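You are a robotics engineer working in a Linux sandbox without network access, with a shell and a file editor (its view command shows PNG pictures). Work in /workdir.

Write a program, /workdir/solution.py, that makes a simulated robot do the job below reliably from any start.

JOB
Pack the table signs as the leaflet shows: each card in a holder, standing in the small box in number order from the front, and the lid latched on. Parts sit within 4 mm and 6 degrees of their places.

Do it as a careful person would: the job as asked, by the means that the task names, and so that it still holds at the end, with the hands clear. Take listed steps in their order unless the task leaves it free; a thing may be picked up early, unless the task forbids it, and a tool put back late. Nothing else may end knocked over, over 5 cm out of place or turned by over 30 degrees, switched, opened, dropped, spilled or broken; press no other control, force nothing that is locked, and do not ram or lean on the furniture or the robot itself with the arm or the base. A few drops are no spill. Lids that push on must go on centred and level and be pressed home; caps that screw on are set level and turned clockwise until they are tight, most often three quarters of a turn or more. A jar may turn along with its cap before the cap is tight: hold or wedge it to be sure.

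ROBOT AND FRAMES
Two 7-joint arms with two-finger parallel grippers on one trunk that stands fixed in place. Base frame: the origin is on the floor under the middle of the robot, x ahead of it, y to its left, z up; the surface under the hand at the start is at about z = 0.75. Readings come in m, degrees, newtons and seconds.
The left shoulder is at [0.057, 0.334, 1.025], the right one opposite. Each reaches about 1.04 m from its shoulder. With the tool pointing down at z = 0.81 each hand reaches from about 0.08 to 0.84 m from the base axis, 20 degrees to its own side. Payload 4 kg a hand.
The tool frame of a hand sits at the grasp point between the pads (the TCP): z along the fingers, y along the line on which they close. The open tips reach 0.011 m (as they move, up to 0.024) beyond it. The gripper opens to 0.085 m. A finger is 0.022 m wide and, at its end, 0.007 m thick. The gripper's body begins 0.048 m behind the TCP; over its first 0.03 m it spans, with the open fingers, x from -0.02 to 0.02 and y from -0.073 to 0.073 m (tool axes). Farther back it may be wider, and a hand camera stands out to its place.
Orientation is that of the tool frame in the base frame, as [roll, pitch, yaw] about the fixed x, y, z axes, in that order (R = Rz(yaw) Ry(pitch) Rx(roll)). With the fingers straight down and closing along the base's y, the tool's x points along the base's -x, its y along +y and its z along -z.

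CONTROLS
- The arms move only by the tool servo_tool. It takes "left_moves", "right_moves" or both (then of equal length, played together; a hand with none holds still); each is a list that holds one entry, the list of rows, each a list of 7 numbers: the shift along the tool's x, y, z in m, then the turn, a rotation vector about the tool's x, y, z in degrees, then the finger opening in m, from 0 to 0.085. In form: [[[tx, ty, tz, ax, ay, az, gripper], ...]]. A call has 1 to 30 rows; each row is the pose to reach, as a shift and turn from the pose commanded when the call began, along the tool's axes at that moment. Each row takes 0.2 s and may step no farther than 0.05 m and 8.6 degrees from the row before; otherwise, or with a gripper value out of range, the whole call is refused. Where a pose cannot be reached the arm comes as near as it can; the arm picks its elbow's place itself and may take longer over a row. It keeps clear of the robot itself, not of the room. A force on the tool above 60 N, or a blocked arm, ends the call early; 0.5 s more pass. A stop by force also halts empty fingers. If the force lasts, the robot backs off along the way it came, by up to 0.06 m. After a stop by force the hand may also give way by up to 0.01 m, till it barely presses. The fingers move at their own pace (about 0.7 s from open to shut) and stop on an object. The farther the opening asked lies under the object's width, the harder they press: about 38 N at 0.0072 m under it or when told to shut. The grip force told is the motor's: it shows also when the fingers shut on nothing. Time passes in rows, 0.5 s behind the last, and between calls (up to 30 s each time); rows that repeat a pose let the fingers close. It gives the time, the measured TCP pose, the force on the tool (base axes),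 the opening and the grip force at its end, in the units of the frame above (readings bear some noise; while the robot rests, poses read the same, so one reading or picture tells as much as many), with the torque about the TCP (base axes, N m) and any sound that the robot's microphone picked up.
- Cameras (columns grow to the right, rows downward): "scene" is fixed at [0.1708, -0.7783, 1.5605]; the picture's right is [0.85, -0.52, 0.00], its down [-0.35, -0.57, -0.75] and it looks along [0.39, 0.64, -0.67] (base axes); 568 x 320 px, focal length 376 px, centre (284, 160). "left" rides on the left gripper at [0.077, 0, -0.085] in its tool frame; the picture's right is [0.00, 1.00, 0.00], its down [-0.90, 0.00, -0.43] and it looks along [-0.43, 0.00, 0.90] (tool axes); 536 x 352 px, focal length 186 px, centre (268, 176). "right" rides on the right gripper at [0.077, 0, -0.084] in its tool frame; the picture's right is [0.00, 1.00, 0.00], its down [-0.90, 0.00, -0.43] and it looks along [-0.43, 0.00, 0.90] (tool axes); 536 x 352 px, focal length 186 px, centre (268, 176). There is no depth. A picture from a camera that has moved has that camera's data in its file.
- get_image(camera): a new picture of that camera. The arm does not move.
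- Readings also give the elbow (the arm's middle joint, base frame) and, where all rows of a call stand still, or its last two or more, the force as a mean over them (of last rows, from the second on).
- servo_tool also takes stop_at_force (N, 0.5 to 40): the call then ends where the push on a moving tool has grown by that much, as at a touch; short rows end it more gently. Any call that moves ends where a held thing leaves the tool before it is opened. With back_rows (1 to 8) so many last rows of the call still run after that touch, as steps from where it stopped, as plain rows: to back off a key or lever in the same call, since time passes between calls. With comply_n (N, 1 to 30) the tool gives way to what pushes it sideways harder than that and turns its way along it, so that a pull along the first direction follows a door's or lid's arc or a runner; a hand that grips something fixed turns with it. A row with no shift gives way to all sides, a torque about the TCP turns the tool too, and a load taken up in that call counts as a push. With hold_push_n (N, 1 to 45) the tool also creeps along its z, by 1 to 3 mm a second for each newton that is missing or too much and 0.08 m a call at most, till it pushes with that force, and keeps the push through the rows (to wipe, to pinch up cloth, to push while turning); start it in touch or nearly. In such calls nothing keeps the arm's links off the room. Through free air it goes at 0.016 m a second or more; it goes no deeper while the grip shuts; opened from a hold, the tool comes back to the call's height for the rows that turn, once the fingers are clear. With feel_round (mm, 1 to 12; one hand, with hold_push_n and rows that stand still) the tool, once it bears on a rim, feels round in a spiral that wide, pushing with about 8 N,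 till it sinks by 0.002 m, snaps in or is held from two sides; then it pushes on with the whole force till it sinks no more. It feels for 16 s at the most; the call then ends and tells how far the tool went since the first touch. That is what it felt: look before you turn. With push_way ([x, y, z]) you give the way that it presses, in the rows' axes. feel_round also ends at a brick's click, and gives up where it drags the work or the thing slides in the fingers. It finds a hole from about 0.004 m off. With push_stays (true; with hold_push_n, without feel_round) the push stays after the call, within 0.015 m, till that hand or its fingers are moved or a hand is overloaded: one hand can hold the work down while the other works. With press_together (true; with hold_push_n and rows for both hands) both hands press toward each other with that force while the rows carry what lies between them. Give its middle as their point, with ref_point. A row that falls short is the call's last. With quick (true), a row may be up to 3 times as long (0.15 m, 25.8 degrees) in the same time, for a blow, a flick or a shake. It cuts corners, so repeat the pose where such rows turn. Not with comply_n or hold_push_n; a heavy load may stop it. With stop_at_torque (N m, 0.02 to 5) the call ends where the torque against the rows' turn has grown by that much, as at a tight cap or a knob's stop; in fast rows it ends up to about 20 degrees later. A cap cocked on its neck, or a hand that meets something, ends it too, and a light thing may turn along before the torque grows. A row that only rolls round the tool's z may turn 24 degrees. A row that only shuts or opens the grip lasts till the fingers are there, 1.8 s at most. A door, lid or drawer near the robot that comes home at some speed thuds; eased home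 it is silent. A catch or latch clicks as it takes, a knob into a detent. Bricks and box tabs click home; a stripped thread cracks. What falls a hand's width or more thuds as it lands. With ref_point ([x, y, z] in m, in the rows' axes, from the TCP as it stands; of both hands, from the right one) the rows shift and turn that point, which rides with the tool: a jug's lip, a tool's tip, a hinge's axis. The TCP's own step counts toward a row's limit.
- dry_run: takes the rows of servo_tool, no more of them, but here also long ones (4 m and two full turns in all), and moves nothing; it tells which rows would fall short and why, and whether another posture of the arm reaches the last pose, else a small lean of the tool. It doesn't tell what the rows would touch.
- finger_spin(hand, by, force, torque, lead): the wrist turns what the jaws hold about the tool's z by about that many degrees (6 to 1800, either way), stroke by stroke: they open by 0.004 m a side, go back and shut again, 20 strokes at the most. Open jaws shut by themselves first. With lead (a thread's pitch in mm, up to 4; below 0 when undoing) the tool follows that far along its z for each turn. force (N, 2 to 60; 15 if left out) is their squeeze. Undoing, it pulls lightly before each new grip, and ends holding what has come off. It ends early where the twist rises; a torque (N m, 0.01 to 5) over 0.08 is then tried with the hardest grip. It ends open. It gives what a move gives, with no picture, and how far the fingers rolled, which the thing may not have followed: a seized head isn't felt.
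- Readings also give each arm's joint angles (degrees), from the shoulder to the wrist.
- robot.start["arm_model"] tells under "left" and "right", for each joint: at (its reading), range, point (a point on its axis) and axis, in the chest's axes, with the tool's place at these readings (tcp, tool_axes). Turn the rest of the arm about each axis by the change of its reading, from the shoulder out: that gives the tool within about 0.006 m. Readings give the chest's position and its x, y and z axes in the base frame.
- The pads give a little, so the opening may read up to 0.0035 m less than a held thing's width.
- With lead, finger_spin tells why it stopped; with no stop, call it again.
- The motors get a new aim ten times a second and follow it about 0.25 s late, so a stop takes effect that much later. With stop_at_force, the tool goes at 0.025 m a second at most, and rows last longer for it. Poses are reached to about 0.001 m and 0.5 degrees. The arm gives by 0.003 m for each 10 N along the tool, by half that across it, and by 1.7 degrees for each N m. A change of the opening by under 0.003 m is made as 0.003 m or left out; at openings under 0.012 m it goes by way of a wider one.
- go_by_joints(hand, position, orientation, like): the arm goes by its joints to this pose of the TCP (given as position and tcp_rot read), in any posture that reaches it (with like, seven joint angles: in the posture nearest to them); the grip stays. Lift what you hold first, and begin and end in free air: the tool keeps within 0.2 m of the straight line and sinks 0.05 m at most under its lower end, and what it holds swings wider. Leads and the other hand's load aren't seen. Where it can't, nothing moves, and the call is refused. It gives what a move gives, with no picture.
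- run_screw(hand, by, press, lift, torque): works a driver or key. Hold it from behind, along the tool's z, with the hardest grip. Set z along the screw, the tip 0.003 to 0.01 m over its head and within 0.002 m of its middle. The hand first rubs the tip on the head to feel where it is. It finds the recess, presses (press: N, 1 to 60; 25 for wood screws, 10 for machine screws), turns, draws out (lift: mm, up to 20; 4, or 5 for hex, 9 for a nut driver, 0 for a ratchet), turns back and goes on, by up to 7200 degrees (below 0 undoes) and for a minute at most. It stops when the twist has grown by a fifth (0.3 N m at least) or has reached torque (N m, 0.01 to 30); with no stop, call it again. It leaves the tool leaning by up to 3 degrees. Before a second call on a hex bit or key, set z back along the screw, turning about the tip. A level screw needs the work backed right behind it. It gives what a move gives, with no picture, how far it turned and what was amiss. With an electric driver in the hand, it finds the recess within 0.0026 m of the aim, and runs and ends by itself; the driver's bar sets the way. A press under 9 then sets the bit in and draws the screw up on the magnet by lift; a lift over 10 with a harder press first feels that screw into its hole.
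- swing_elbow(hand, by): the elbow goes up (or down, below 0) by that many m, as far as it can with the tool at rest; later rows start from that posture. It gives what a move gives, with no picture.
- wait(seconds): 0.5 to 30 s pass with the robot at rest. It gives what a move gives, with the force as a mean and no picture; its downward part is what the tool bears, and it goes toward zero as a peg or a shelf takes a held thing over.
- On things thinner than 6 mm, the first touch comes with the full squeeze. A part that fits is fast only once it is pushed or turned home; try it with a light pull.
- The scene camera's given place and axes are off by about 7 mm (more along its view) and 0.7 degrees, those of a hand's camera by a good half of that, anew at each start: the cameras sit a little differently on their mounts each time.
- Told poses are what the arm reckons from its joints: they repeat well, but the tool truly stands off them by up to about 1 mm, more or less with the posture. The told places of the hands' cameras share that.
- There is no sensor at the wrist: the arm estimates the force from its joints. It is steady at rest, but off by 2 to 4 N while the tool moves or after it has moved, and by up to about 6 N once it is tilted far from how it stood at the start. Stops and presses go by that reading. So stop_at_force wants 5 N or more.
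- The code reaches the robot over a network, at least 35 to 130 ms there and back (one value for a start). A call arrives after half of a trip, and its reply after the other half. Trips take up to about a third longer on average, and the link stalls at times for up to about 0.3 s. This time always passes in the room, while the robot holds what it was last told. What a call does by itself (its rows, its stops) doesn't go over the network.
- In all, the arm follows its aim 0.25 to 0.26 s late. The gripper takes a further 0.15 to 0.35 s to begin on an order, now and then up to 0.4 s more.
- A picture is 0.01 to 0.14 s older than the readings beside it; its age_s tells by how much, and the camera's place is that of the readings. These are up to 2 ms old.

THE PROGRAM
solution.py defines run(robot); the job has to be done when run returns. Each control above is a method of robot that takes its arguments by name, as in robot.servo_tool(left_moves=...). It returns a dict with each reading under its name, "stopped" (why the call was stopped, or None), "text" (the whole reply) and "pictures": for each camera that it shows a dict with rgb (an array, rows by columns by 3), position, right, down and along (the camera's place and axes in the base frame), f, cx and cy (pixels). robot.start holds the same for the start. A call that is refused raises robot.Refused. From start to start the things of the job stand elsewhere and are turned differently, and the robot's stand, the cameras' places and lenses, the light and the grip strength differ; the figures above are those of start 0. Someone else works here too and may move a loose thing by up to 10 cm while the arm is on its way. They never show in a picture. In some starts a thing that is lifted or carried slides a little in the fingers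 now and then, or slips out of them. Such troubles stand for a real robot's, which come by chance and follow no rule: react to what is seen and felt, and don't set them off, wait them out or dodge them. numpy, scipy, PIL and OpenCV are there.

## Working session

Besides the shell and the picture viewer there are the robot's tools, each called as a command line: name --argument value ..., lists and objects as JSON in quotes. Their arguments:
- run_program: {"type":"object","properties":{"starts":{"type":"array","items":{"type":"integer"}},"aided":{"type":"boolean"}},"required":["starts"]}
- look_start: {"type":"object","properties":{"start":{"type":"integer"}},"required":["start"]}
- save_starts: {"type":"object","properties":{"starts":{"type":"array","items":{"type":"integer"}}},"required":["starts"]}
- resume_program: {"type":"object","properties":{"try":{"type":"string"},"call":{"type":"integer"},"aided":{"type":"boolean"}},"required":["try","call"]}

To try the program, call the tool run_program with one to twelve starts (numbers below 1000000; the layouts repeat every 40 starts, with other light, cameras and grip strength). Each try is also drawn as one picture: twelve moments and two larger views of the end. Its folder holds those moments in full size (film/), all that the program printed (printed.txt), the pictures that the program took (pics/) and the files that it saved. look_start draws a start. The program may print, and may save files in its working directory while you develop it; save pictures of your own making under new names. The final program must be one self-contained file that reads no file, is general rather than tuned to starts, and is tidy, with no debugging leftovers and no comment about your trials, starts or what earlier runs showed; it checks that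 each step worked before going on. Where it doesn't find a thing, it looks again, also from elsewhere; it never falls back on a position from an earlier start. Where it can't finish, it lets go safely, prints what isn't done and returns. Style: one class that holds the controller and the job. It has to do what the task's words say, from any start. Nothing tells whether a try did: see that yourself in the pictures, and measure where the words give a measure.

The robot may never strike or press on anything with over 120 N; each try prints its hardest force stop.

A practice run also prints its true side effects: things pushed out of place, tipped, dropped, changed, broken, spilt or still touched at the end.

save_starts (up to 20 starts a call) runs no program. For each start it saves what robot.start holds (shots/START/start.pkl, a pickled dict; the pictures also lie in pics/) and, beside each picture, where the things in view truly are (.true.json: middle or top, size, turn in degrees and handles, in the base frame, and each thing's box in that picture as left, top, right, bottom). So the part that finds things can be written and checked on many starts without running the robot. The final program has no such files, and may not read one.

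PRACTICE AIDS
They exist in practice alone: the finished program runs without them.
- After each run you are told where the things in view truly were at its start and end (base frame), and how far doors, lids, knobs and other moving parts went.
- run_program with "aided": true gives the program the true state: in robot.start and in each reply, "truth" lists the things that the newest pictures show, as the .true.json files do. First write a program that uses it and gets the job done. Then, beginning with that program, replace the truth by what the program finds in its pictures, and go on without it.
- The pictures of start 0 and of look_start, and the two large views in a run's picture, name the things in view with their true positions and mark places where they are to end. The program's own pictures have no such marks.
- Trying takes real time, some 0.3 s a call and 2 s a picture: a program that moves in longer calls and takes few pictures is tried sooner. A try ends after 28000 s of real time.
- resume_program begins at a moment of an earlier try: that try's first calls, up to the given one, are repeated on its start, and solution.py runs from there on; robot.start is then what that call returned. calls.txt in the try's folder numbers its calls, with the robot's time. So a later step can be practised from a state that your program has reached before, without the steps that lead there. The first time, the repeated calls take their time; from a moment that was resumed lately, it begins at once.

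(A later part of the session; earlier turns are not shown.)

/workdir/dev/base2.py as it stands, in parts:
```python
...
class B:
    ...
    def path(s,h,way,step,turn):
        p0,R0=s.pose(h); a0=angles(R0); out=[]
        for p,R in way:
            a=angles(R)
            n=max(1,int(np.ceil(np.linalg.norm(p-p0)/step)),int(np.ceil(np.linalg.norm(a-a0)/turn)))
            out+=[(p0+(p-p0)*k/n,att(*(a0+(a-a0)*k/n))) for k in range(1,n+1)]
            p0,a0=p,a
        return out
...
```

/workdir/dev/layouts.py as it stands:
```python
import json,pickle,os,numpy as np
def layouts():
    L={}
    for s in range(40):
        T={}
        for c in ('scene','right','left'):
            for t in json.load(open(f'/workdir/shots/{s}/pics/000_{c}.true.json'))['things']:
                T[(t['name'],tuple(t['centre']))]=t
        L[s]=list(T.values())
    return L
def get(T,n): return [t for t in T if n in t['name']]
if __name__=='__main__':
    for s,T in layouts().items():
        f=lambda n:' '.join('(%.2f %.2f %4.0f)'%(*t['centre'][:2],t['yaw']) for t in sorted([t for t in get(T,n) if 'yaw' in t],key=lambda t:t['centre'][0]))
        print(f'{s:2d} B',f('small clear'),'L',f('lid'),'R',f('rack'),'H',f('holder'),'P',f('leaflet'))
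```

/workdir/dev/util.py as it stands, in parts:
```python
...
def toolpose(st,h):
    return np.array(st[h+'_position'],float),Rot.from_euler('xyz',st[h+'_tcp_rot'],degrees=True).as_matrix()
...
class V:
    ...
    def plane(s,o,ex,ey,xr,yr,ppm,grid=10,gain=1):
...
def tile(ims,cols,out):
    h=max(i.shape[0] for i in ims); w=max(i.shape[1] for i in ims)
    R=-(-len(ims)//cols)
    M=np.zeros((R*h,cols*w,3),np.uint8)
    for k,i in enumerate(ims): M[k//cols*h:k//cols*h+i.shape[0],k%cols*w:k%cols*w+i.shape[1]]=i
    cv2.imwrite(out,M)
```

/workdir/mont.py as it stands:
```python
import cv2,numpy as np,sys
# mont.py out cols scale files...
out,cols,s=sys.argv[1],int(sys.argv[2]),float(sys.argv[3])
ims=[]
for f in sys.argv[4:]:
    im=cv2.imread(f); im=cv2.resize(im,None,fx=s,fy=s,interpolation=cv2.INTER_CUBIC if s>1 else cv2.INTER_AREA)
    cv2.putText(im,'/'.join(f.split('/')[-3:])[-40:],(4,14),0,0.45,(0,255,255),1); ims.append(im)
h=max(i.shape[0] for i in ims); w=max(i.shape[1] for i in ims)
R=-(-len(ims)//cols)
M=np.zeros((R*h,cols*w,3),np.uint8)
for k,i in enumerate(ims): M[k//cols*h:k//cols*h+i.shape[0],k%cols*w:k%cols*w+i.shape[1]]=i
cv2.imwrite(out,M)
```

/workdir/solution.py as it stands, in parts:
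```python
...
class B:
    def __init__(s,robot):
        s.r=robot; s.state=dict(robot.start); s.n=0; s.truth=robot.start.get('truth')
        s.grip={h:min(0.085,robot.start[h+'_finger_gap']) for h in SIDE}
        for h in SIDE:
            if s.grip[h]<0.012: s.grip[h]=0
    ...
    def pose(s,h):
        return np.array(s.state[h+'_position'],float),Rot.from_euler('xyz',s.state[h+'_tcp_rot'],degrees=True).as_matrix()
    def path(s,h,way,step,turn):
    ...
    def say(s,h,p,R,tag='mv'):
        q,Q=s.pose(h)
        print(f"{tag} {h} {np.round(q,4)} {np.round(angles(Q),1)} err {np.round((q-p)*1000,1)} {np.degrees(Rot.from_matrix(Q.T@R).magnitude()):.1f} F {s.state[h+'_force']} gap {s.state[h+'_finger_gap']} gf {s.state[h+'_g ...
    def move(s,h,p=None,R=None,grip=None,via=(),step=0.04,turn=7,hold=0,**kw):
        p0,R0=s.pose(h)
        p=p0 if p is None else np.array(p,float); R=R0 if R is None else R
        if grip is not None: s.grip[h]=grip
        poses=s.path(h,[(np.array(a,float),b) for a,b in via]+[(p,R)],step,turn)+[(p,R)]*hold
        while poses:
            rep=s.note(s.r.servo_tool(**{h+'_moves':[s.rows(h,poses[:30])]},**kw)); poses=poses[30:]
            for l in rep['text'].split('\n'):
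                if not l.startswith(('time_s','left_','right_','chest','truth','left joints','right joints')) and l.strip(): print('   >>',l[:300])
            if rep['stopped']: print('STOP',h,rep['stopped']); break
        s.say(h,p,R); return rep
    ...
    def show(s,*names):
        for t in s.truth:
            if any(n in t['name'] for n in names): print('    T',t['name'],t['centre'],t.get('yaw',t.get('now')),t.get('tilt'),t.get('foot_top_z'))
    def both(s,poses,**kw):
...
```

```bash
cd /workdir/dev; cat ../runs/023_start12/printed.txt; python3 - <<'E'
from util import *
ims=[]
for n in (1,2,3):
    v=V('../runs/023_start12',n); p,R=toolpose(v.d['state'],'left')
    ex=R[:,0] if n==1 else R[:,1]
    ims.append(v.plane(p,ex,R[:,2],(-130,130),(-260,40),2.5,20,1.8))
tile(ims,3,'../v/a.png')
E
```

```text
home left [0.4195 0.4204 1.1201] [0.  0.1 0.2] err [-0.5  0.4  0.1] 0.2 F [1.5, 0.3, 1.3] gap 0.0851 gf 0.2 j [-12, 8, 2, 85, 0, 88, 15] t 7.2
home right [ 0.4199 -0.42    1.12  ] [-0.1 -0.2 -0.1] err [-0.1  0.   0. ] 0.2 F [0.2, -0.5, 0.2] gap 0.0851 gf 0.1 j [-13, 8, 2, 84, 0, 88, 14] t 14.6
mv right [ 0.5502 -0.1189  0.9807] [90.4 90.2 -0.2] err [0.2 1.1 0.7] 0.5 F [-1.9, -0.7, 1.2] gap 0.0851 gf 0.0 j [-20, 58, -14, 94, -73, 86, 150] t 19.3
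mv left [0.5508 0.1198 0.9313] [ 0.2 -0.2 -0.3] err [ 0.8 -0.2  1.3] 0.4 F [0.6, 1.0, -2.7] gap 0.0 gf 14.1 j [18, 36, -8, 78, 4, 67, -27] t 22.6
mv left [0.5498 0.1194 0.9289] [-90.1  -0.1  -0. ] err [-0.2 -0.6 -1.1] 0.1 F [0.6, -0.8, -2.2] gap 0.0 gf 14.0 j [7, 39, -29, 77, 20, 68, 52] t 26.7
mv left [0.55   0.1193 0.9302] [90.   0.1 -0. ] err [ 0.  -0.7  0.2] 0.1 F [1.7, -1.2, -1.9] gap 0.016 gf 0.0 j [33, 36, 16, 79, -10, 67, -105] t 32.7
```

View /workdir/v/a.png

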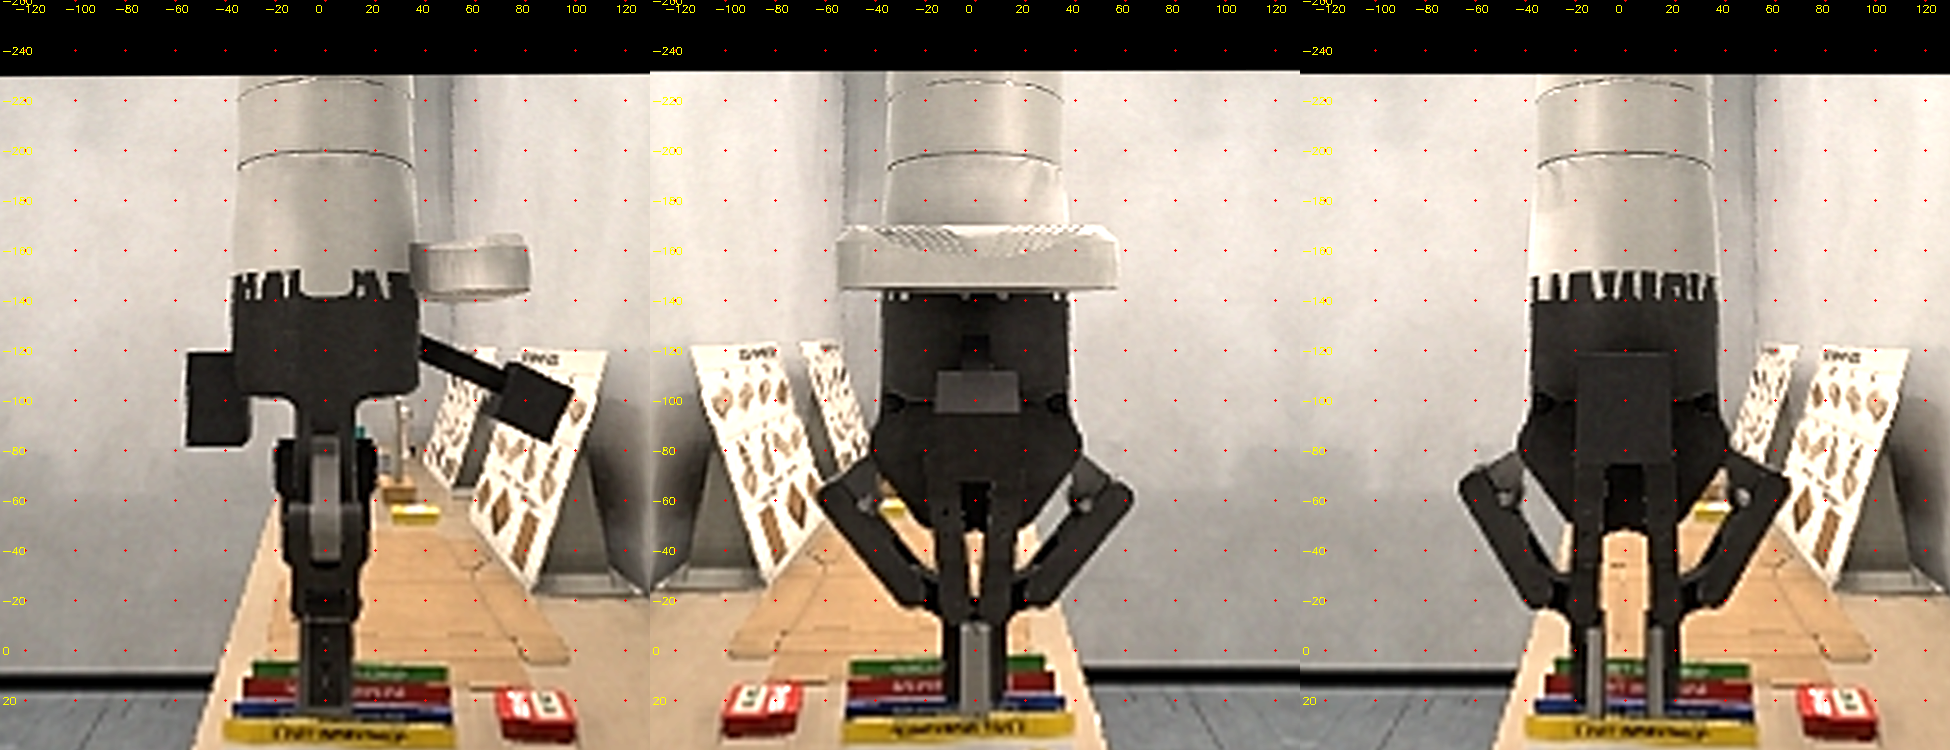

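```bash
cd /workdir; df -h . | tail -1; du -sh runs/007_start0 runs/007_start0/pics; ls runs/007_start0/pics | head -5; cat runs/007_start0/pics/002*.json | head -50; python3 - <<'E'
import sys; sys.path.insert(0,'dev')
from layouts import *
for s,T in layouts().items():
    t=get(T,'timer'); m=get(T,'marker'); b=get(T,'small clear')[0]; far=max(h['centre'][0] for h in get(T,'holder'))
    x=t[0]['centre'][0] if t else (m[0]['centre'][0]+0.15 if m else None)
    print(s,x,None if x is None else (round(x+0.215-b['centre'][0],3),round(x+0.215-far,3)), t[0]['centre'] if t else '',end=' | ')
E
```

```text
/dev/vda        252G  1.8G   80G   3% /
53M	runs/007_start0
000_left.json
000_left.png
000_right.json
000_right.png
000_scene.json
0 0.615 (0.289, 0.129) [0.615, 0.435, 0.759] | 1 0.765 (0.305, 0.134)  | 2 0.665 (0.319, 0.128) [0.665, 0.435, 0.759] | 3 0.715 (0.323, 0.118) [0.715, 0.385, 0.759] | 4 0.615 (0.302, 0.147) [0.615, 0.335, 0.759] | 5 0.665 (0.321, 0.114) [0.665, 0.485, 0.759] | 6 None None  | 7 0.715 (0.321, 0.106)  | 8 0.665 (0.334, 0.099) [0.665, 0.335, 0.759] | 9 0.665 (0.309, 0.095)  | 10 0.715 (0.293, 0.146)  | 11 0.765 (0.309, 0.081)  | 12 0.715 (0.329, 0.079)  | 13 None None  | 14 0.765 (0.299, 0.095)  | 15 None None  | 16 0.765 (0.298, 0.088)  | 17 0.665 (0.307, 0.186)  | 18 0.715 (0.321, 0.122) [0.715, 0.435, 0.759] | 19 0.8150000000000001 (0.332, 0.077)  | 20 None None  | 21 None None  | 22 None None  | 23 0.665 (0.312, 0.178)  | 24 None None  | 25 0.715 (0.331, 0.139) [0.715, 0.335, 0.759] | 26 0.715 (0.335, 0.088)  | 27 0.665 (0.297, 0.157)  | 28 0.715 (0.309, 0.076)  | 29 0.615 (0.305, 0.162) [0.615, 0.435, 0.759] | 30 0.665 (0.285, 0.188) [0.665, 0.285, 0.759] | 31 0.665 (0.303, 0.144)  | 32 0.665 (0.325, 0.115) [0.665, 0.485, 0.759] | 33 0.715 (0.319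, 0.146)  | 34 0.615 (0.286, 0.164)  | 35 0.665 (0.292, 0.128)  | 36 0.715 (0.315, 0.085) [0.715, 0.385, 0.759] | 37 0.665 (0.315, 0.067)  | 38 0.615 (0.32, 0.134) [0.615, 0.385, 0.759] | 39 0.665 (0.328, 0.117) [0.665, 0.385, 0.759] | cat: 'runs/007_start0/pics/002*.json': No such file or directory
```

```bash
cd /workdir; cat > dev/a1.py <<'E'
import pickle
import cv2
import numpy as np
from scipy.spatial.transform import Rotation
inv = np.linalg.inv
np.set_printoptions(precision=1, suppress=True, linewidth=170)
TABLE = 750.0
SIDE = {"left": 1, "right": -1}
OTHER = {"left": "right", "right": "left"}
BAYS = (-61.5, -20.5, 20.5, 61.5)
COLOURS = ("red", "yellow", "green", "blue")
TIP = 24.0
REACH = (290.0, 722.0)

def shift(x=0.0, y=0.0, z=0.0):
    m = np.eye(4); m[:3, 3] = x, y, z
    return m
def turn(axis, degrees):
    m = np.eye(4); m[:3, :3] = Rotation.from_euler(axis, degrees, degrees=True).as_matrix()
    return m
def frame(x, y, z, yaw): return shift(x, y, z) @ turn("z", yaw)
def tool(heading=0.0, lean=0.0, roll=0.0): return turn("ZXY", (heading, roll, -lean)) @ turn("x", 180)
def attitude(pose):
    heading, roll, pitch = Rotation.from_matrix(pose[:3, :3] * (1, -1, -1)).as_euler("ZXY", degrees=True)
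    return np.array([heading, -pitch, roll])
def yaw_of(pose): return np.degrees(np.arctan2(pose[1, 0], pose[0, 0]))
def facing(pose, heading):
    return pose if np.cos(np.radians(yaw_of(pose) - heading)) >= 0 else pose @ turn("z", 180)
def pinch(height, lean, offset=0.0):
    return shift(offset, 0, height) @ tool(0, lean) @ shift(z=-TIP)

class Packer:
    def __init__(self, robot):
        self.robot = robot
        self.state = {}
        self.truth = {}
        self.count = 0
        self.held = {}
        self.note(robot.start)
        self.opening = {h: 85.0 for h in SIDE}
        self.aim = {h: self.pose(h) for h in SIDE}
        self.clicks = 0

    def note(self, reply):
        self.state.update(reply)
        for t in reply.get("truth", []):
            name = t["name"]
            if "holder" in name:
                old = [k for k in self.truth if "holder" in k]
                near = min(old, key=lambda k: np.linalg.norm(np.subtract(self.truth[k]["centre"], t["centre"])), default=None)
                name = near if near and (len(old) == 4 or np.linalg.norm(np.subtract(self.truth[near]["centre"], t["centre"])) < 0.02) else f"holder{len(old)}"
                continue
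            old = self.truth.get(name)
            if old and "latch" not in name and not any(k in name for k, _ in self.held.values()) and np.linalg.norm(np.subtract(old["centre"], t["centre"])) > 0.0025:
                print("  MOVED", name, old["centre"], t["centre"], t.get("yaw"), t.get("tilt"))
            self.truth[name] = t
        if "truth" in reply: self.holder_truth = [t for t in reply["truth"] if "holder" in t["name"]]
        for l in reply.get("text", "").split("\n"):
            if l.startswith("heard"): print("  ", l)
        return reply

    def pose(self, hand):
        return shift(*np.multiply(self.state[hand + "_position"], 1000)) @ turn("xyz", self.state[hand + "_tcp_rot"])
    def gap(self, hand): return self.state[hand + "_finger_gap"] * 1000

    def stretch(self, hand, pose):
        return (pose @ (0, 0, -309.5, 1))[:3] - (60, 330 * SIDE[hand], 1025)
    def reaches(self, hand, *poses):
        return all(REACH[0] <= np.linalg.norm(self.stretch(hand, p)) <= REACH[1] for p in poses)
    def within_reach(self, hand, pose):
        x, y, z = self.stretch(hand, pose)
        flat = np.hypot(x, y)
        scale = np.sqrt(np.clip(flat**2 + z**2, REACH[0]**2, REACH[1]**2) - z**2) / flat - 1
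        return shift(x * scale, y * scale) @ pose

    def path(self, hand, poses, step):
        rows, last = [], self.aim[hand]
        for pose in poses:
            a, b = (np.r_[p[:3, 3], attitude(p)] for p in (last, pose))
            count = int(max(np.linalg.norm((b - a)[:3]) / step, np.linalg.norm((b - a)[3:]) / 6)) + 1
            rows += [shift(*q[:3]) @ tool(*q[3:]) for q in np.linspace(a, b, count + 1)[1:]]
            last = pose
        return rows

    def play(self, paths, loaded=False, **options):
        for first in range(0, len(next(iter(paths.values()))), 30):
            moves = {}
            for hand, poses in paths.items():
                steps = inv(self.aim[hand]) @ np.array(poses[first:first + 30])
                turns = Rotation.from_matrix(steps[:, :3, :3]).as_rotvec(degrees=True)
                rows = np.c_[steps[:, :3, 3] / 1000, turns, np.full(len(steps), self.opening[hand] / 1000)]
                moves[hand + "_moves"] = [rows.tolist()]
                self.aim[hand] = poses[first:first + 30][-1]
            reply = self.note(self.robot.servo_tool(**moves, **options))
            self.clicks += reply["text"].count("click")
            for hand in paths:
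                miss = inv(self.aim[hand]) @ self.pose(hand)
                far = np.linalg.norm(miss[:3, 3]) > 3
                if far and not reply["stopped"] and not loaded:
                    print("  MISS", hand, miss[:3, 3], self.aim[hand][:3, 3], attitude(self.aim[hand]), np.round(self.state[hand + "_joint angles"]), [l for l in reply["text"].split("\n") if not l.startswith(("time_s", "left_", "right_", "chest", "truth", "left joints", "right joints"))])
                share = 1.0 if reply["stopped"] else 0.0 if loaded else 1.0 if far else 0.3
                rotation = Rotation.from_matrix(miss[:3, :3]).as_rotvec()
                miss[:3, :3], miss[:3, 3] = Rotation.from_rotvec(rotation * share).as_matrix(), miss[:3, 3] * share
                self.aim[hand] = self.aim[hand] @ miss
            self.watch()
            if reply["stopped"]:
                if "as much as was asked" not in reply["stopped"]: print("  STOP", reply["stopped"])
                return False
        return True

    def move(self, hand, *poses, opening=None, step=40, **options):
        if opening is not None: self.opening[hand] = opening
        return self.play({hand: self.path(hand, poses, step)}, **options)
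    def fingers(self, hand, opening):
        self.opening[hand] = opening
        self.play({hand: [self.aim[hand]]})
    def travel(self, hand, pose, opening=None):
        here = self.aim[hand]
        up = lambda p: self.within_reach(hand, shift(z=max(0, 925 - p[2, 3])) @ p)
        return self.move(hand, up(here), up(pose), self.within_reach(hand, pose), opening=opening)
    def home(self, hand):
        goal = shift(420, 420 * SIDE[hand], 1120) @ tool()
        self.note(self.robot.go_by_joints(hand=hand, position=(goal[:3, 3] / 1000).tolist(), orientation=[180, 0, 0], like=[-14, 5, 0, 85, 0, 90, 14]))
        self.aim[hand] = self.pose(hand)
    def park(self, hand):
        self.travel(hand, shift(420, 430 * SIDE[hand], 1050) @ tool(-30 * SIDE[hand], 10), opening=85)

    # ---- aided stand-ins
    def watch(self):
        for hand, (name, held) in self.held.items():
            want = self.pose(hand) @ held @ shift(z={"holder": 31, "lid": 19}.get(name, 35))
            ts = self.holder_truth if name == "holder" else [t for k, t in self.truth.items() if name in k]
            t = min(ts, key=lambda t: np.linalg.norm(np.multiply(t["centre"], 1000) - want[:3, 3]))
            d = want[:3, :3].T @ (np.multiply(t["centre"], 1000) - want[:3, 3])
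            tilt = np.degrees(np.arccos(min(1, want[2, 2])))
            if np.linalg.norm(d) > 2.5 or abs(t["tilt"] - tilt) > 1.5:
                print(f"  SLIP {name} {hand} d {d} tilt {t['tilt']} want {tilt:.1f} gap {self.gap(hand):.1f} t {self.state['time_s']} at {t['centre']}")
    def look(self, hand, tag):
        reply = self.note(self.robot.get_image(camera=hand))
        self.count += 1
        pic = dict(reply["pictures"][hand]); rgb = pic.pop("rgb")
        cv2.imwrite(f"v_{self.count:03d}_{tag}.png", rgb[..., ::-1])
        pickle.dump(dict(pic=pic, hand=hand, tag=tag, truth=reply.get("truth"), poses={h: self.pose(h) for h in SIDE}, gaps={h: self.gap(h) for h in SIDE}, held=dict(self.held)), open(f"v_{self.count:03d}_{tag}.pkl", "wb"))
    def true(self, name):
        t = next(t for k, t in self.truth.items() if name in k)
        return self.as_frame(t)
    def as_frame(self, t): return frame(t["centre"][0] * 1000, t["centre"][1] * 1000, t["foot_top_z"][0] * 1000, t["yaw"])
    def true_holder(self, guess):
        return facing(min(map(self.as_frame, self.holder_truth), key=lambda f: np.linalg.norm((f - guess)[:3, 3])), yaw_of(guess))
    def true_box(self): return self.true("small clear") @ turn("z", 90)
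    def fix_held(self, hand):
        name, held = self.held[hand]
        want = self.pose(hand) @ held @ shift(z={"holder": 31, "lid": 19}.get(name, 35))
        ts = self.holder_truth if name == "holder" else [t for k, t in self.truth.items() if name in k]
        t = min(ts, key=lambda t: np.linalg.norm(np.multiply(t["centre"], 1000) - want[:3, 3]))
        d = want[:3, :3].T @ (np.multiply(t["centre"], 1000) - want[:3, 3])
        if np.linalg.norm(d) > 30: raise RuntimeError("dropped " + name)
        self.held[hand] = name, held @ shift(d[0], 0, d[2])
        return self.held[hand][1]

    def survey(self):
        for hand in SIDE:
            self.travel(hand, shift(440, 200 * SIDE[hand], 1080) @ tool(0, 35), opening=85)
        for hand in SIDE: self.look(hand, "survey")
        self.box = self.true_box()
        self.holders = [self.as_frame(t) for t in self.holder_truth]

    def clearance(self, pose, opening, obstacles):
        w = opening / 2
        balls = np.array([(0, 8 + w, 13, 12), (0, 20 + w, -27, 16), (0, 36 + 0.7 * w, -45, 18), (0, 50 + 0.4 * w, -62, 18), (-42, 0, -95, 23),
                          (85, 0, -100, 24), (58, 30, -152, 26), (0, 0, -120, 42), (0, 0, -180, 42), (0, 0, -240, 45), (0, 0, -310, 55)])
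        balls = np.r_[balls, balls * (1, -1, 1, 1)]
        least = np.inf
        for where, size in obstacles:
            m = inv(where) @ pose
            p = np.abs(balls[:, :3] @ m[:3, :3].T + m[:3, 3])
            least = min(least, (np.linalg.norm(np.maximum(p - size, 0), axis=1) - balls[:, 3]).min())
        return least

    def holder_way(self, hand, holder, grip, roll):
        edge = shift(y=-18 * np.sign(roll))
        tipped = holder @ edge @ turn("x", roll) @ inv(edge)
        top = shift(z=62)
        around = holder @ top @ turn("x", roll) @ shift(y=-roll / 5) @ inv(top) @ grip
        return around, tipped @ grip, tipped

    def bay_pose(self, bay):
        tilt = -10 * np.sign(bay) if abs(bay) > 41 else 0
        return self.box @ shift(bay, 0, 4 + 18 * np.sin(np.radians(abs(tilt)))) @ turn("y", tilt) @ turn("z", 90)

    def plan_holder(self, holder, bay):
        obstacles = [(self.box, (104, 98, 95)), (self.box, (45, 132, 80))] + [(h, (74, 5, 62)) for h in self.holders if h is not holder]
        plans = []
        for hand in SIDE:
            outward = holder[:2, 3] - (60, 330 * SIDE[hand])
            thing = facing(holder, np.clip(np.degrees(np.arctan2(outward[1], outward[0])) - 25 * SIDE[hand], -60, 60))
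            away = np.sign(thing[:2, 1] @ outward)
            for roll in range(0, 37, 6):
                for lean in (0, 9, 18, 25):
                    for offset in (0, -25, 25):
                        grip = pinch(44, lean, offset)
                        around, closed, _ = self.holder_way(hand, thing, grip, roll * away)
                        if not self.reaches(hand, around, shift(z=15) @ closed): continue
                        room = min(self.clearance(p, 36, obstacles) for p in (around, closed))
                        if room < 3: continue
                        direct = hand == "right" and self.reaches(hand, self.bay_pose(bay) @ grip, shift(z=100) @ self.bay_pose(bay) @ grip)
                        cost = roll + 0.1 * lean + 0.25 * abs(offset) + max(0, 12 - room) + (0 if direct else 20)
                        plans.append((cost, hand, thing, grip, roll * away, direct, (lean, offset, room)))
        return min(plans, key=lambda p: p[0])[1:]

    def holder_step(self, bay):
        while True:
            holder = min(self.holders, key=lambda h: h[0, 3])
            hand, thing, grip, roll, direct, info = self.plan_holder(holder, bay)
            print("holder", holder[:2, 3], round(yaw_of(holder)), hand, "roll", roll, "direct", direct, info)
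            if self.busy != hand: self.park(self.busy); self.busy = hand
            self.travel(hand, self.holder_way(hand, thing, grip, roll)[0] @ shift(z=-70), opening=85)
            self.look(hand, "holder")
            seen = self.true_holder(thing)
            self.holders = [h for h in self.holders if h is not holder]
            if np.linalg.norm((seen - thing)[:3, 3]) > 8:
                print("  HOLDER MOVED", thing[:3, 3], seen[:3, 3]); self.holders.append(seen); continue
            around, closed, tipped = self.holder_way(hand, seen, grip, roll)
            self.fingers(hand, 30 + abs(roll) / 4)
            if not self.move(hand, around @ shift(z=-35), around, step=12, stop_at_force=10): print("  TOUCH on the way down")
            if roll: self.move(hand, closed, step=6)
            self.look(hand, "around")
            self.fingers(hand, 0)
            self.held[hand] = "holder", inv(self.pose(hand)) @ tipped
            print("  gap", self.gap(hand), self.state[hand + "_force"])
            self.move(hand, shift(z=15) @ closed, self.within_reach(hand, shift(z=118) @ closed), step=25)
            self.look(hand, "held")
            held = self.fix_held(hand)
            if direct:
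                goal = self.bay_pose(bay)
            else:
                goal = facing(self.free_spot, yaw_of(seen))
            self.move(hand, self.within_reach(hand, shift(z=112) @ goal @ inv(held)), step=30)
            self.look(hand, "over")
            held = self.fix_held(hand)
            if direct: self.box = self.true_box(); goal = self.bay_pose(bay)
            down = goal @ inv(held)
            self.move(hand, shift(z=100) @ down, shift(z=15) @ down, step=20)
            self.look(hand, "low")
            self.move(hand, shift(z=-10) @ down, step=4, stop_at_force=6)
            print("  set down", (self.pose(hand) - down)[:3, 3])
            del self.held[hand]
            self.fingers(hand, 16)
            self.move(hand, self.aim[hand] @ shift(z=-25), self.within_reach(hand, shift(z=90) @ self.aim[hand]), step=15)
            if direct:
                self.look_box("placed")
                r = inv(self.true_box() @ shift(bay, 0, 4) @ turn("z", 90)) @ self.true_holder(goal)
                print("  RESULT holder", r[:3, 3], round(yaw_of(r)))
                self.free_spot = frame(*seen[:3, 3], yaw_of(self.box) + 90)
                return
            self.fingers(hand, 85); self.look(hand, "staged")
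            self.holders.append(self.true_holder(goal))

    def look_box(self, tag, hand="right"):
        self.travel(hand, self.box @ shift(0, 25 * SIDE[hand], 155) @ tool(-90 * SIDE[hand], 22), opening=85)
        self.look(hand, tag)
        self.box = self.true_box()

    def present(self, hand):
        other = OTHER[hand]
        spot = frame(np.clip(self.box[0, 3], 540, 620), self.box[1, 3] + 215, 865, -15 * SIDE[hand])
        pose = self.within_reach(hand, spot @ inv(self.held[hand][1]))
        self.move(hand, pose, step=30)
        card = pose @ self.held[hand][1]
        self.travel(other, card @ shift(0, -135 * SIDE[hand], 50) @ tool(90 * SIDE[hand], 58), opening=85)
        self.look(other, "card"); self.look(hand, "own")
        self.fix_held(hand)
        self.park(other)

    def card_step(self, colour, bay):
        hand = "left"
        while True:
            card = facing(self.true(colour + " table"), 0) @ turn("x", 3 if colour == "blue" else -3)
            slot = facing(self.true_holder(self.box @ shift(bay, 0, 4)), yaw_of(self.box) - 90) @ shift(z=62)
            options = [(lean, -30 * lean / 40) for lean in (10, 20, 30, 40)]
            options = [o for o in options if self.reaches(hand, card @ pinch(52, *o), card @ pinch(52, *o) @ shift(z=-40))]
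            direct = [o for o in options if self.reaches(hand, shift(z=-35) @ slot @ pinch(52, *o), shift(z=50) @ slot @ pinch(52, *o))]
            lean, offset = direct[0] if direct else options[-1]
            grip = pinch(52, lean, offset)
            print("card", colour, lean, offset, "direct", bool(direct))
            self.travel(hand, card @ grip @ shift(z=-70), opening=85)
            self.look(hand, "rack")
            seen = facing(self.true(colour + " table"), 0) @ turn("x", 3 if colour == "blue" else -3)
            if np.linalg.norm((seen - card)[:3, 3]) < 8: break
        self.fingers(hand, 14)
        self.move(hand, seen @ grip @ shift(z=-42))
        self.look(hand, "near")
        if not self.move(hand, seen @ grip, step=10, stop_at_force=8): print("  TOUCH on the way down")
        self.fingers(hand, 0)
        self.held[hand] = colour + " table", inv(self.pose(hand)) @ seen
        print("  gap", self.gap(hand))
        self.move(hand, seen @ shift(z=25) @ grip, self.within_reach(hand, seen @ shift(z=110) @ grip), step=20)
        self.look(hand, "own")
        self.present(hand)
        if not direct:
            spot = frame(520, self.box[1, 3] + 215, 865, -90)
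            self.move(hand, spot @ inv(self.held[hand][1]), step=30)
            take = spot @ turn("z", 180) @ pinch(52, 78 - lean, -30)
            self.travel("right", take @ shift(z=-60), opening=20)
            self.look("right", "take")
            self.move("right", take, step=10, stop_at_force=8)
            self.fingers("right", 0)
            print("  handover gap", self.gap("right"), self.state["right_force"], self.state["left_force"])
            self.held["right"] = colour + " table", inv(self.pose("right")) @ self.pose("left") @ self.held.pop("left")[1] @ turn("z", 180)
            self.fingers("left", 20)
            self.move("left", self.aim["left"] @ shift(z=-70), step=15)
            self.park("left")
            hand = "right"
            self.present(hand)
            slot = slot @ turn("z", 180)
        self.move(hand, self.within_reach(hand, shift(z=50) @ slot @ inv(self.held[hand][1])), step=30)
        self.look(hand, "cardover")
        held = self.fix_held(hand)
        slot = self.true_holder(slot @ shift(z=-62)) @ shift(z=62)
        self.move(hand, shift(z=40) @ slot @ inv(held), shift(z=6) @ slot @ inv(held), step=15)
        self.look(hand, "cardlow")
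        if not self.move(hand, shift(z=-35) @ slot @ inv(held), step=4, stop_at_force=6): print("  BLOCKED", (self.pose(hand) @ held - slot)[:3, 3])
        del self.held[hand]
        self.fingers(hand, 14)
        self.move(hand, self.aim[hand] @ shift(z=-50), step=15)
        self.look_box("carded", hand)
        r = inv(slot) @ facing(self.true(colour + " table"), yaw_of(slot))
        print("  RESULT card", r[:3, 3], round(yaw_of(r)))
        if hand == "right": self.park(hand)

    def beside(self, hand, y, z, lean=50):
        return self.box @ shift(0, y * SIDE[hand], z) @ tool(-90 * SIDE[hand], lean) @ shift(-11, 0, -TIP)
    def under_flap(self, angle, radius, back=7, lean=50):
        a, l = np.radians(angle + 8.3), np.radians(lean)
        return 107.5 + radius * np.sin(a) - back * np.sin(l), 74 + radius * np.cos(a) - back * np.cos(l)
    def raise_latch(self, hand):
        self.travel(hand, self.beside(hand, 185, 115), opening=0)
        self.look(hand, "latch")
        self.box = self.true_box()
        start = self.beside(hand, *self.under_flap(158, 28))
        self.move(hand, shift(z=-8) @ start @ shift(z=-45), shift(z=-8) @ start, step=12, stop_at_force=12)
        arc = [self.beside(hand, *self.under_flap(a, np.interp(a, (110, 145), (29.5, 28)))) for a in range(158, 70, -4)]
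        self.play({hand: [shift(z=-4) @ start] + arc}, loaded=True)
        self.move(hand, shift(z=-4) @ arc[-1] @ shift(z=-12), self.beside(hand, 185, 115), step=12)
        self.look(hand, "raised")
        print("  RESULT latch", hand, self.truth[hand + " latch of the small box"]["now"])
        self.box = self.true_box()

    def lid_step(self):
        hand = "right"
        while True:
            lid = facing(self.true("lid"), 30)
            seat = self.box @ shift(z=81) @ turn("z", 90)
            lean = next(l for l in (0, 8, 16, 24) if self.reaches(hand, shift(z=45) @ seat @ pinch(11, l)))
            grip = pinch(11 + lean / 6, lean)
            self.travel(hand, shift(z=110) @ lid @ grip, opening=85)
            self.look(hand, "lid")
            seen = facing(self.true("lid"), yaw_of(lid))
            if np.linalg.norm((seen - lid)[:3, 3]) < 8: break
        self.fingers(hand, 40)
        if not self.move(hand, shift(z=45) @ seen @ grip, seen @ grip, step=15, stop_at_force=10): print("  TOUCH on the way down")
        self.fingers(hand, 0)
        self.held[hand] = "lid", inv(self.pose(hand)) @ seen
        print("lid lean", lean, "gap", self.gap(hand))
        aside = shift(-30, -25)
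        self.move(hand, shift(z=12) @ seen @ grip, aside @ shift(z=25) @ seen @ grip, aside @ shift(z=135) @ seen @ grip, step=20)
        self.look(hand, "lidheld")
        self.move(hand, aside @ frame(*seen[:2, 3], TABLE + 135, yaw_of(seat)) @ grip, shift(z=45) @ seat @ grip, step=30)
        self.look(hand, "lidover")
        held = self.fix_held(hand)
        self.box = self.true_box()
        down = self.box @ shift(z=81) @ turn("z", 90) @ inv(held)
        self.move(hand, shift(z=20) @ down, step=15)
        self.move(hand, shift(z=-10) @ down, step=4, stop_at_force=6)
        print("  set down", (self.pose(hand) - down)[:3, 3])
        self.look(hand, "liddown")
        del self.held[hand]
        self.fingers(hand, 40)
        self.move(hand, self.within_reach(hand, shift(z=50) @ self.aim[hand]), step=15)
        self.fingers(hand, 85)
        self.look(hand, "lidded")
        r = inv(self.true_box() @ shift(z=81) @ turn("z", 90)) @ facing(self.true("lid"), 90)
        print("  RESULT lid", r[:3, 3], round(yaw_of(r)), self.truth["lid with the black handle"]["tilt"])

    def shut_latches(self):
        for hand in SIDE:
            self.travel(hand, self.beside(hand, 185, 115), opening=0)
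            self.look(hand, "latchlid")
        self.box = self.true_box()
        both = lambda points, **kw: self.play({h: [self.beside(h, *p) for p in points] for h in SIDE}, **kw)
        both([(170, 90), (155, 72), (140, 60), (130, 54), (130, 54)])
        both([self.under_flap(a, 29.5) for a in range(105, 40, -5)] + [(122, 88.5), (120, 90), (118, 91.5), (116, 92.5)], loaded=True)
        zero = {h: np.array(self.state[h + "_force"]) for h in SIDE}
        self.clicks = 0
        for y in np.arange(114, 80, -2.0):
            ok = both([(y + 1, 94), (y, 94)], loaded=True)
            force = [np.linalg.norm(self.state[h + "_force"] - zero[h]) for h in SIDE]
            print("  push", y, np.array(force), [self.truth[h + " latch of the small box"]["now"] for h in SIDE], self.clicks)
            if not ok or self.clicks >= 2 or max(force) > 46: break
        both([(v, 94) for v in np.linspace(y, 125, 10)] + [(140, 98), (160, 105), (185, 115)])
        for hand in SIDE: self.look(hand, "shut")

    def run(self):
        for hand in SIDE:
            pic = self.robot.start["pictures"][hand]
            cv2.imwrite(f"v_000_{hand}.png", pic["rgb"][..., ::-1])
        for hand in SIDE: self.home(hand)
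        self.survey()
        self.park("left"); self.busy = "right"
        self.look_box("box")
        for bay in (BAYS[3], BAYS[0], BAYS[1], BAYS[2]): self.holder_step(bay)
        self.park("right")
        self.look_box("full", "left")
        for colour, bay in zip(COLOURS, BAYS): self.card_step(colour, bay)
        for hand in SIDE: self.raise_latch(hand)
        self.park("left")
        self.look_box("prelid")
        self.lid_step()
        self.shut_latches()
        for hand in SIDE: self.park(hand)

def run(robot):
    Packer(robot).run()
E
cp dev/a1.py solution.py
```

```text
(no output)
```

run_program --starts '[22]' --aided true

```text
start 22: the program ran to its end; ended at 428 s after 259 calls; force stops 1, the hardest at 60 N; side effects: none; picture: runs/024_start22/film.png
truly, at the start (base frame, m): small clear box middle [0.699, -0.247, 0.797], turned -91.0 degrees; lid with the black handle middle [0.662, -0.536, 0.769], turned 20.0 degrees; acrylic sign holder middle [0.551, 0.027, 0.781], turned -98.0 degrees; red table card middle [0.727, 0.172, 0.791], turned -20.0 degrees; acrylic sign holder middle [0.651, -0.04, 0.781], turned 94.0 degrees; yellow table card middle [0.707, 0.116, 0.791], turned -20.0 degrees; acrylic sign holder middle [0.728, -0.038, 0.781], turned 90.0 degrees; green table card middle [0.737, 0.2, 0.791], turned -20.0 degrees; acrylic sign holder middle [0.884, -0.118, 0.781], turned -95.0 degrees; blue table card middle [0.716, 0.14, 0.791], turned -20.0 degrees; brown kit box left side middle [0.567, 0.563, 0.751], turned to 0.0 degrees (shut 90.0, open 0.0); brown kit box left back ear middle [0.567, 0.686, 0.751], turned to 0.0 degrees (shut 90.0, open 0.0); brown kit box left front ear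 middle [0.567, 0.441, 0.751], turned to -0.0 degrees (shut 90.0, open 0.0); brown kit box middle [0.69, 0.563, 0.751], turned 0.0 degrees; brown kit box left lid wing middle [0.577, 0.808, 0.751], turned to 0.0 degrees (shut 90.0, open 0.0); brown kit box back wall middle [0.69, 0.686, 0.751], turned to -0.0 degrees (shut 90.0, open 0.0)
truly, at the end (base frame, m): small clear box middle [0.705, -0.259, 0.797], turned -92.0 degrees; lid with the black handle middle [0.705, -0.257, 0.861], turned 88.0 degrees; acrylic sign holder middle [0.767, -0.261, 0.785], turned -92.0 degrees; red table card middle [0.644, -0.257, 0.793], turned -92.0 degrees; acrylic sign holder middle [0.644, -0.257, 0.785], turned 88.0 degrees; yellow table card middle [0.685, -0.258, 0.793], turned -93.0 degrees; acrylic sign holder middle [0.685, -0.258, 0.785], turned 87.0 degrees; green table card middle [0.726, -0.259, 0.793], turned -93.0 degrees; acrylic sign holder middle [0.726, -0.259, 0.785], turned -93.0 degrees; blue table card middle [0.767, -0.26, 0.793], turned -93.0 degrees; brown kit box left front ear middle [0.567, 0.441, 0.751], turned to -0.0 degrees (shut 90.0, open 0.0); right latch of the small box middle [0.702, -0.366, 0.84], turned to -0.0 degrees (shut 0.0, open 158.0); brown kit box left side middle [0.567, 0.563, 0.751], turned to 0.0 degrees (shut 90.0, open 0.0); marker pack middle [0.615, 0.285, 0.759], turned -3.0 degrees; brown kit box front wall middle [0.69, 0.44, 0.751], turned to -0.0 degrees (shut 90.0, open 0.0); brown kit box wall top middle [0.69, 0.41, 0.751], turned to -0.0 degrees (shut 90.0, open 0.0)
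truly, parts that move: brown kit box left side turns from 90 (shut) to 0 (open) degrees: 0 at the start, 0 to 0 on the way, 0 at the end; brown kit box left back ear turns from 90 (shut) to 0 (open) degrees: 0 at the start, 0 to 0 on the way, 0 at the end; brown kit box left front ear turns from 90 (shut) to 0 (open) degrees: -0 at the start, -0 to -0 on the way, -0 at the end; brown kit box left lid wing turns from 90 (shut) to 0 (open) degrees: 0 at the start, 0 to 0 on the way, 0 at the end; brown kit box back wall turns from 90 (shut) to 0 (open) degrees: -0 at the start, -0 to -0 on the way, -0 at the end; right latch of the small box turns from 0 (shut) to 158 (open) degrees: 158 at the start, -0 to 158 on the way, -0 at the end; left latch of the small box turns from 0 (shut) to 158 (open) degrees: 158 at the start, -0 to 158 on the way, -0 at the end; brown kit box front wall turns from 90 (shut) to 0 (open) degrees: -0 at the start, -0 to -0 on the way, -0 at the end
h right 66.6
lid lean 0 gap 15.7
  MOVED small clear box [0.699, -0.246, 0.797] [0.702, -0.259, 0.797] -91.0 0
  MOVED red table card [0.637, -0.245, 0.793] [0.641, -0.259, 0.793] -91.0 0
  MOVED yellow table card [0.679, -0.246, 0.793] [0.68, -0.261, 0.793] -91.0 0
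  MOVED green table card [0.72, -0.246, 0.793] [0.721, -0.261, 0.793] -91.0 0
  MOVED blue table card [0.76, -0.247, 0.793] [0.762, -0.262, 0.793] -91.0 0
  SLIP lid right d [-13.7   0.5  -0.1] tilt 0 want 0.9 gap 15.7 t 381.4 at [0.7, -0.259, 0.851]
  STOP stopped in row 7 (right hand): the force on the tool passed its limit at 60 N (the readings are from after the stop); the commanded pose is now the measured one
  set down [1.6 0.6 1.2]
  RESULT lid [-0.  2.  0.] 0 0
  MOVED small clear box [0.702, -0.259, 0.797] [0.704, -0.262, 0.797] -92.0 0
  MOVED lid with the black handle [0.7, -0.259, 0.85] [0.707, -0.251, 0.876] 88.0 13
  MOVED red table card [0.641, -0.259, 0.793] [0.644, -0.261, 0.793] -92.0 0
  MOVED yellow table card [0.68, -0.261, 0.793] [0.684, -0.262, 0.793] -92.0 0
  MOVED green table card [0.721, -0.261, 0.793] [0.725, -0.264, 0.793] -92.0 0
  MOVED blue table card [0.762, -0.262, 0.793] [0.766, -0.266, 0.793] -93.0 0
  push 114.0 [2.4 2.3] [13.5, 7.2] 0
  MOVED lid with the black handle [0.707, -0.25, 0.876] [0.707, -0.255, 0.862] 88.0 7
  push 112.0 [2.4 3.7] [8.1, 7.1] 0
  push 110.0 [5.6 5. ] [7.8, 6.6] 0
  push 108.0 [7.3 7.8] [7.6, 5.9] 0
  push 106.0 [10.6  9. ] [7.3, 5.7] 0
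   heard: click
  push 104.0 [11.2  9. ] [7.3, -0.0] 1
  push 102.0 [13.9 10.7] [7.0, -0.0] 1
  push 100.0 [17.7 13.7] [6.7, -0.0] 1
  push 98.0 [19.9 16.1] [6.5, -0.0] 1
  push 96.0 [21.9 17.7] [6.4, -0.0] 1
  push 94.0 [24.4 19.9] [6.0, -0.0] 1
  push 92.0 [26.7 21.8] [5.9, -0.0] 1
  push 90.0 [28.6 24. ] [5.7, -0.0] 1
  push 88.0 [30.8 26.2] [5.5, -0.0] 1
  push 86.0 [32.7 28.7] [5.2, -0.0] 1
  MOVED lid with the black handle [0.712, -0.256, 0.861] [0.71, -0.259, 0.861] 84.0 6
   heard: click
  push 84.0 [29.9 28.4] [-0.0, -0.0] 2
  MOVED small clear box [0.71, -0.26, 0.798] [0.705, -0.259, 0.797] -92.0 0
  MOVED lid with the black handle [0.71, -0.259, 0.861] [0.705, -0.257, 0.861] 88.0 6
  MOVED red table card [0.65, -0.255, 0.793] [0.644, -0.257, 0.793] -92.0 0
  MOVED yellow table card [0.69, -0.259, 0.793] [0.685, -0.258, 0.793] -93.0 0
  MOVED green table card [0.731, -0.262, 0.794] [0.726, -0.259, 0.793] -93.0 0
  MOVED blue table card [0.772, -0.266, 0.793] [0.767, -0.26, 0.793] -93.0 0
```

```bash
cd /workdir; cat runs/024_start22/printed.txt
```

```text
holder [551.  27.] -98 right roll -0.0 direct True (0, 0, np.float64(46.36022345945116))
  gap 7.2 [1.5, 0.6, 1.8]
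  set down [ 0.1 -0.2  0.2]
  RESULT holder [0.1 0.5 0. ] 0
holder [651. -40.] 94 right roll -0.0 direct True (0, 0, np.float64(31.447898400347043))
  gap 7.2 [-1.0, -0.7, 1.0]
  set down [-0.4 -0.5  0.3]
  RESULT holder [-1.1  0.5  0. ] 0
holder [728. -38.] 90 right roll -0.0 direct True (9, 0, np.float64(53.95409867897942))
  gap 7.2 [-0.5, 0.6, -0.4]
  set down [ 0.7 -0.4 -0.2]
  RESULT holder [-0.3 -0.5  0. ] 0
holder [ 884. -118.] -95 right roll -24.0 direct True (9, 0, np.float64(8.80006446576196))
  gap 7.2 [0.1, 1.7, 3.9]
  set down [ 0.3 -0.2  0.3]
  RESULT holder [ 0.4 -0.5  0. ] 0
card red 30 -22.5 direct True
  MOVED blue table card [0.716, 0.14, 0.791] [0.717, 0.145, 0.791] -20.0 2
  gap 1.7
  MOVED red table card [0.636, -0.247, 0.816] [0.637, -0.246, 0.793] -91.0 0
  RESULT card [ -1.  -0. -58.] 0
card yellow 40 -30.0 direct True
  MOVED yellow table card [0.707, 0.118, 0.791] [0.708, 0.121, 0.791] -20.0 3
  MOVED green table card [0.738, 0.203, 0.791] [0.74, 0.205, 0.791] -20.0 3
  gap 1.7
  MOVED yellow table card [0.68, -0.248, 0.816] [0.679, -0.247, 0.793] -91.0 0
  RESULT card [  0.   0. -58.] 0
card green 40 -30.0 direct False
  MOVED green table card [0.739, 0.206, 0.791] [0.74, 0.209, 0.791] -20.0 3
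  MOVED card rack [0.723, 0.162, 0.76] [0.724, 0.165, 0.76] -20.0 0
  gap 1.7
  handover gap 1.7 [2.2, 0.4, -1.4] [-0.6, 0.8, -2.3]
  MOVED green table card [0.72, -0.247, 0.816] [0.72, -0.247, 0.793] -91.0 0
  RESULT card [  0.   0. -58.] 0
card blue 40 -30.0 direct False
  MOVED card rack [0.724, 0.165, 0.76] [0.723, 0.162, 0.76] -20.0 0
  gap 1.7
  handover gap 1.7 [1.5, 0.9, 0.0] [-2.3, 1.8, -2.3]
  MOVED blue table card [0.76, -0.248, 0.815] [0.76, -0.248, 0.793] -91.0 0
  RESULT card [  0.  -0. -58.] 0
  RESULT latch left 66.4
  RESULT latch right 66.6
lid lean 0 gap 15.7
  MOVED small clear box [0.699, -0.246, 0.797] [0.702, -0.259, 0.797] -91.0 0
  MOVED red table card [0.637, -0.245, 0.793] [0.641, -0.259, 0.793] -91.0 0
  MOVED yellow table card [0.679, -0.246, 0.793] [0.68, -0.261, 0.793] -91.0 0
  MOVED green table card [0.72, -0.246, 0.793] [0.721, -0.261, 0.793] -91.0 0
  MOVED blue table card [0.76, -0.247, 0.793] [0.762, -0.262, 0.793] -91.0 0
  SLIP lid right d [-13.7   0.5  -0.1] tilt 0 want 0.9 gap 15.7 t 381.4 at [0.7, -0.259, 0.851]
  STOP stopped in row 7 (right hand): the force on the tool passed its limit at 60 N (the readings are from after the stop); the commanded pose is now the measured one
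  set down [1.6 0.6 1.2]
  RESULT lid [-0.  2.  0.] 0 0
  MOVED small clear box [0.702, -0.259, 0.797] [0.704, -0.262, 0.797] -92.0 0
  MOVED lid with the black handle [0.7, -0.259, 0.85] [0.707, -0.251, 0.876] 88.0 13
  MOVED red table card [0.641, -0.259, 0.793] [0.644, -0.261, 0.793] -92.0 0
  MOVED yellow table card [0.68, -0.261, 0.793] [0.684, -0.262, 0.793] -92.0 0
  MOVED green table card [0.721, -0.261, 0.793] [0.725, -0.264, 0.793] -92.0 0
  MOVED blue table card [0.762, -0.262, 0.793] [0.766, -0.266, 0.793] -93.0 0
  push 114.0 [2.4 2.3] [13.5, 7.2] 0
  MOVED lid with the black handle [0.707, -0.25, 0.876] [0.707, -0.255, 0.862] 88.0 7
  push 112.0 [2.4 3.7] [8.1, 7.1] 0
  push 110.0 [5.6 5. ] [7.8, 6.6] 0
  push 108.0 [7.3 7.8] [7.6, 5.9] 0
  push 106.0 [10.6  9. ] [7.3, 5.7] 0
   heard: click
  push 104.0 [11.2  9. ] [7.3, -0.0] 1
  push 102.0 [13.9 10.7] [7.0, -0.0] 1
  push 100.0 [17.7 13.7] [6.7, -0.0] 1
  push 98.0 [19.9 16.1] [6.5, -0.0] 1
  push 96.0 [21.9 17.7] [6.4, -0.0] 1
  push 94.0 [24.4 19.9] [6.0, -0.0] 1
  push 92.0 [26.7 21.8] [5.9, -0.0] 1
  push 90.0 [28.6 24. ] [5.7, -0.0] 1
  push 88.0 [30.8 26.2] [5.5, -0.0] 1
  push 86.0 [32.7 28.7] [5.2, -0.0] 1
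  MOVED lid with the black handle [0.712, -0.256, 0.861] [0.71, -0.259, 0.861] 84.0 6
   heard: click
  push 84.0 [29.9 28.4] [-0.0, -0.0] 2
  MOVED small clear box [0.71, -0.26, 0.798] [0.705, -0.259, 0.797] -92.0 0
  MOVED lid with the black handle [0.71, -0.259, 0.861] [0.705, -0.257, 0.861] 88.0 6
  MOVED red table card [0.65, -0.255, 0.793] [0.644, -0.257, 0.793] -92.0 0
  MOVED yellow table card [0.69, -0.259, 0.793] [0.685, -0.258, 0.793] -93.0 0
  MOVED green table card [0.731, -0.262, 0.794] [0.726, -0.259, 0.793] -93.0 0
  MOVED blue table card [0.772, -0.266, 0.793] [0.767, -0.26, 0.793] -93.0 0
```

```bash
cd /workdir; tail -45 runs/024_start22/calls.txt | cut -c1-200; python3 mont.py v/a.png 3 1.2 runs/024_start22/v_*_{prelid,lid,lidheld,lidover,liddown,lidded,latchlid,shut}.png
```

```text
215 358.8 s servo_tool
216 358.9 s get_image
217 362.6 s servo_tool
218 362.6 s get_image
219 364.2 s servo_tool
220 369.1 s servo_tool
221 370.4 s servo_tool
222 373.0 s servo_tool
223 373.0 s get_image
224 378.3 s servo_tool
225 378.4 s get_image
226 379.3 s servo_tool
227 381.4 s servo_tool
228 381.4 s get_image
229 382.5 s servo_tool
230 383.9 s servo_tool
231 385.6 s servo_tool
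232 385.7 s get_image
233 390.8 s servo_tool
234 390.9 s get_image
235 393.9 s servo_tool
236 393.9 s get_image
237 395.4 s servo_tool
238 399.4 s servo_tool
239 400.3 s servo_tool
240 401.3 s servo_tool
241 402.2 s servo_tool
242 403.2 s servo_tool
243 404.1 s servo_tool
244 405.1 s servo_tool
245 406.0 s servo_tool
246 406.9 s servo_tool
247 407.9 s servo_tool
248 408.8 s servo_tool
249 409.8 s servo_tool
250 410.7 s servo_tool
251 411.7 s servo_tool
252 412.6 s servo_tool
253 413.6 s servo_tool
254 414.5 s servo_tool
255 419.5 s servo_tool
256 419.6 s get_image
257 419.6 s get_image
258 423.8 s servo_tool
259 427.8 s servo_tool
```

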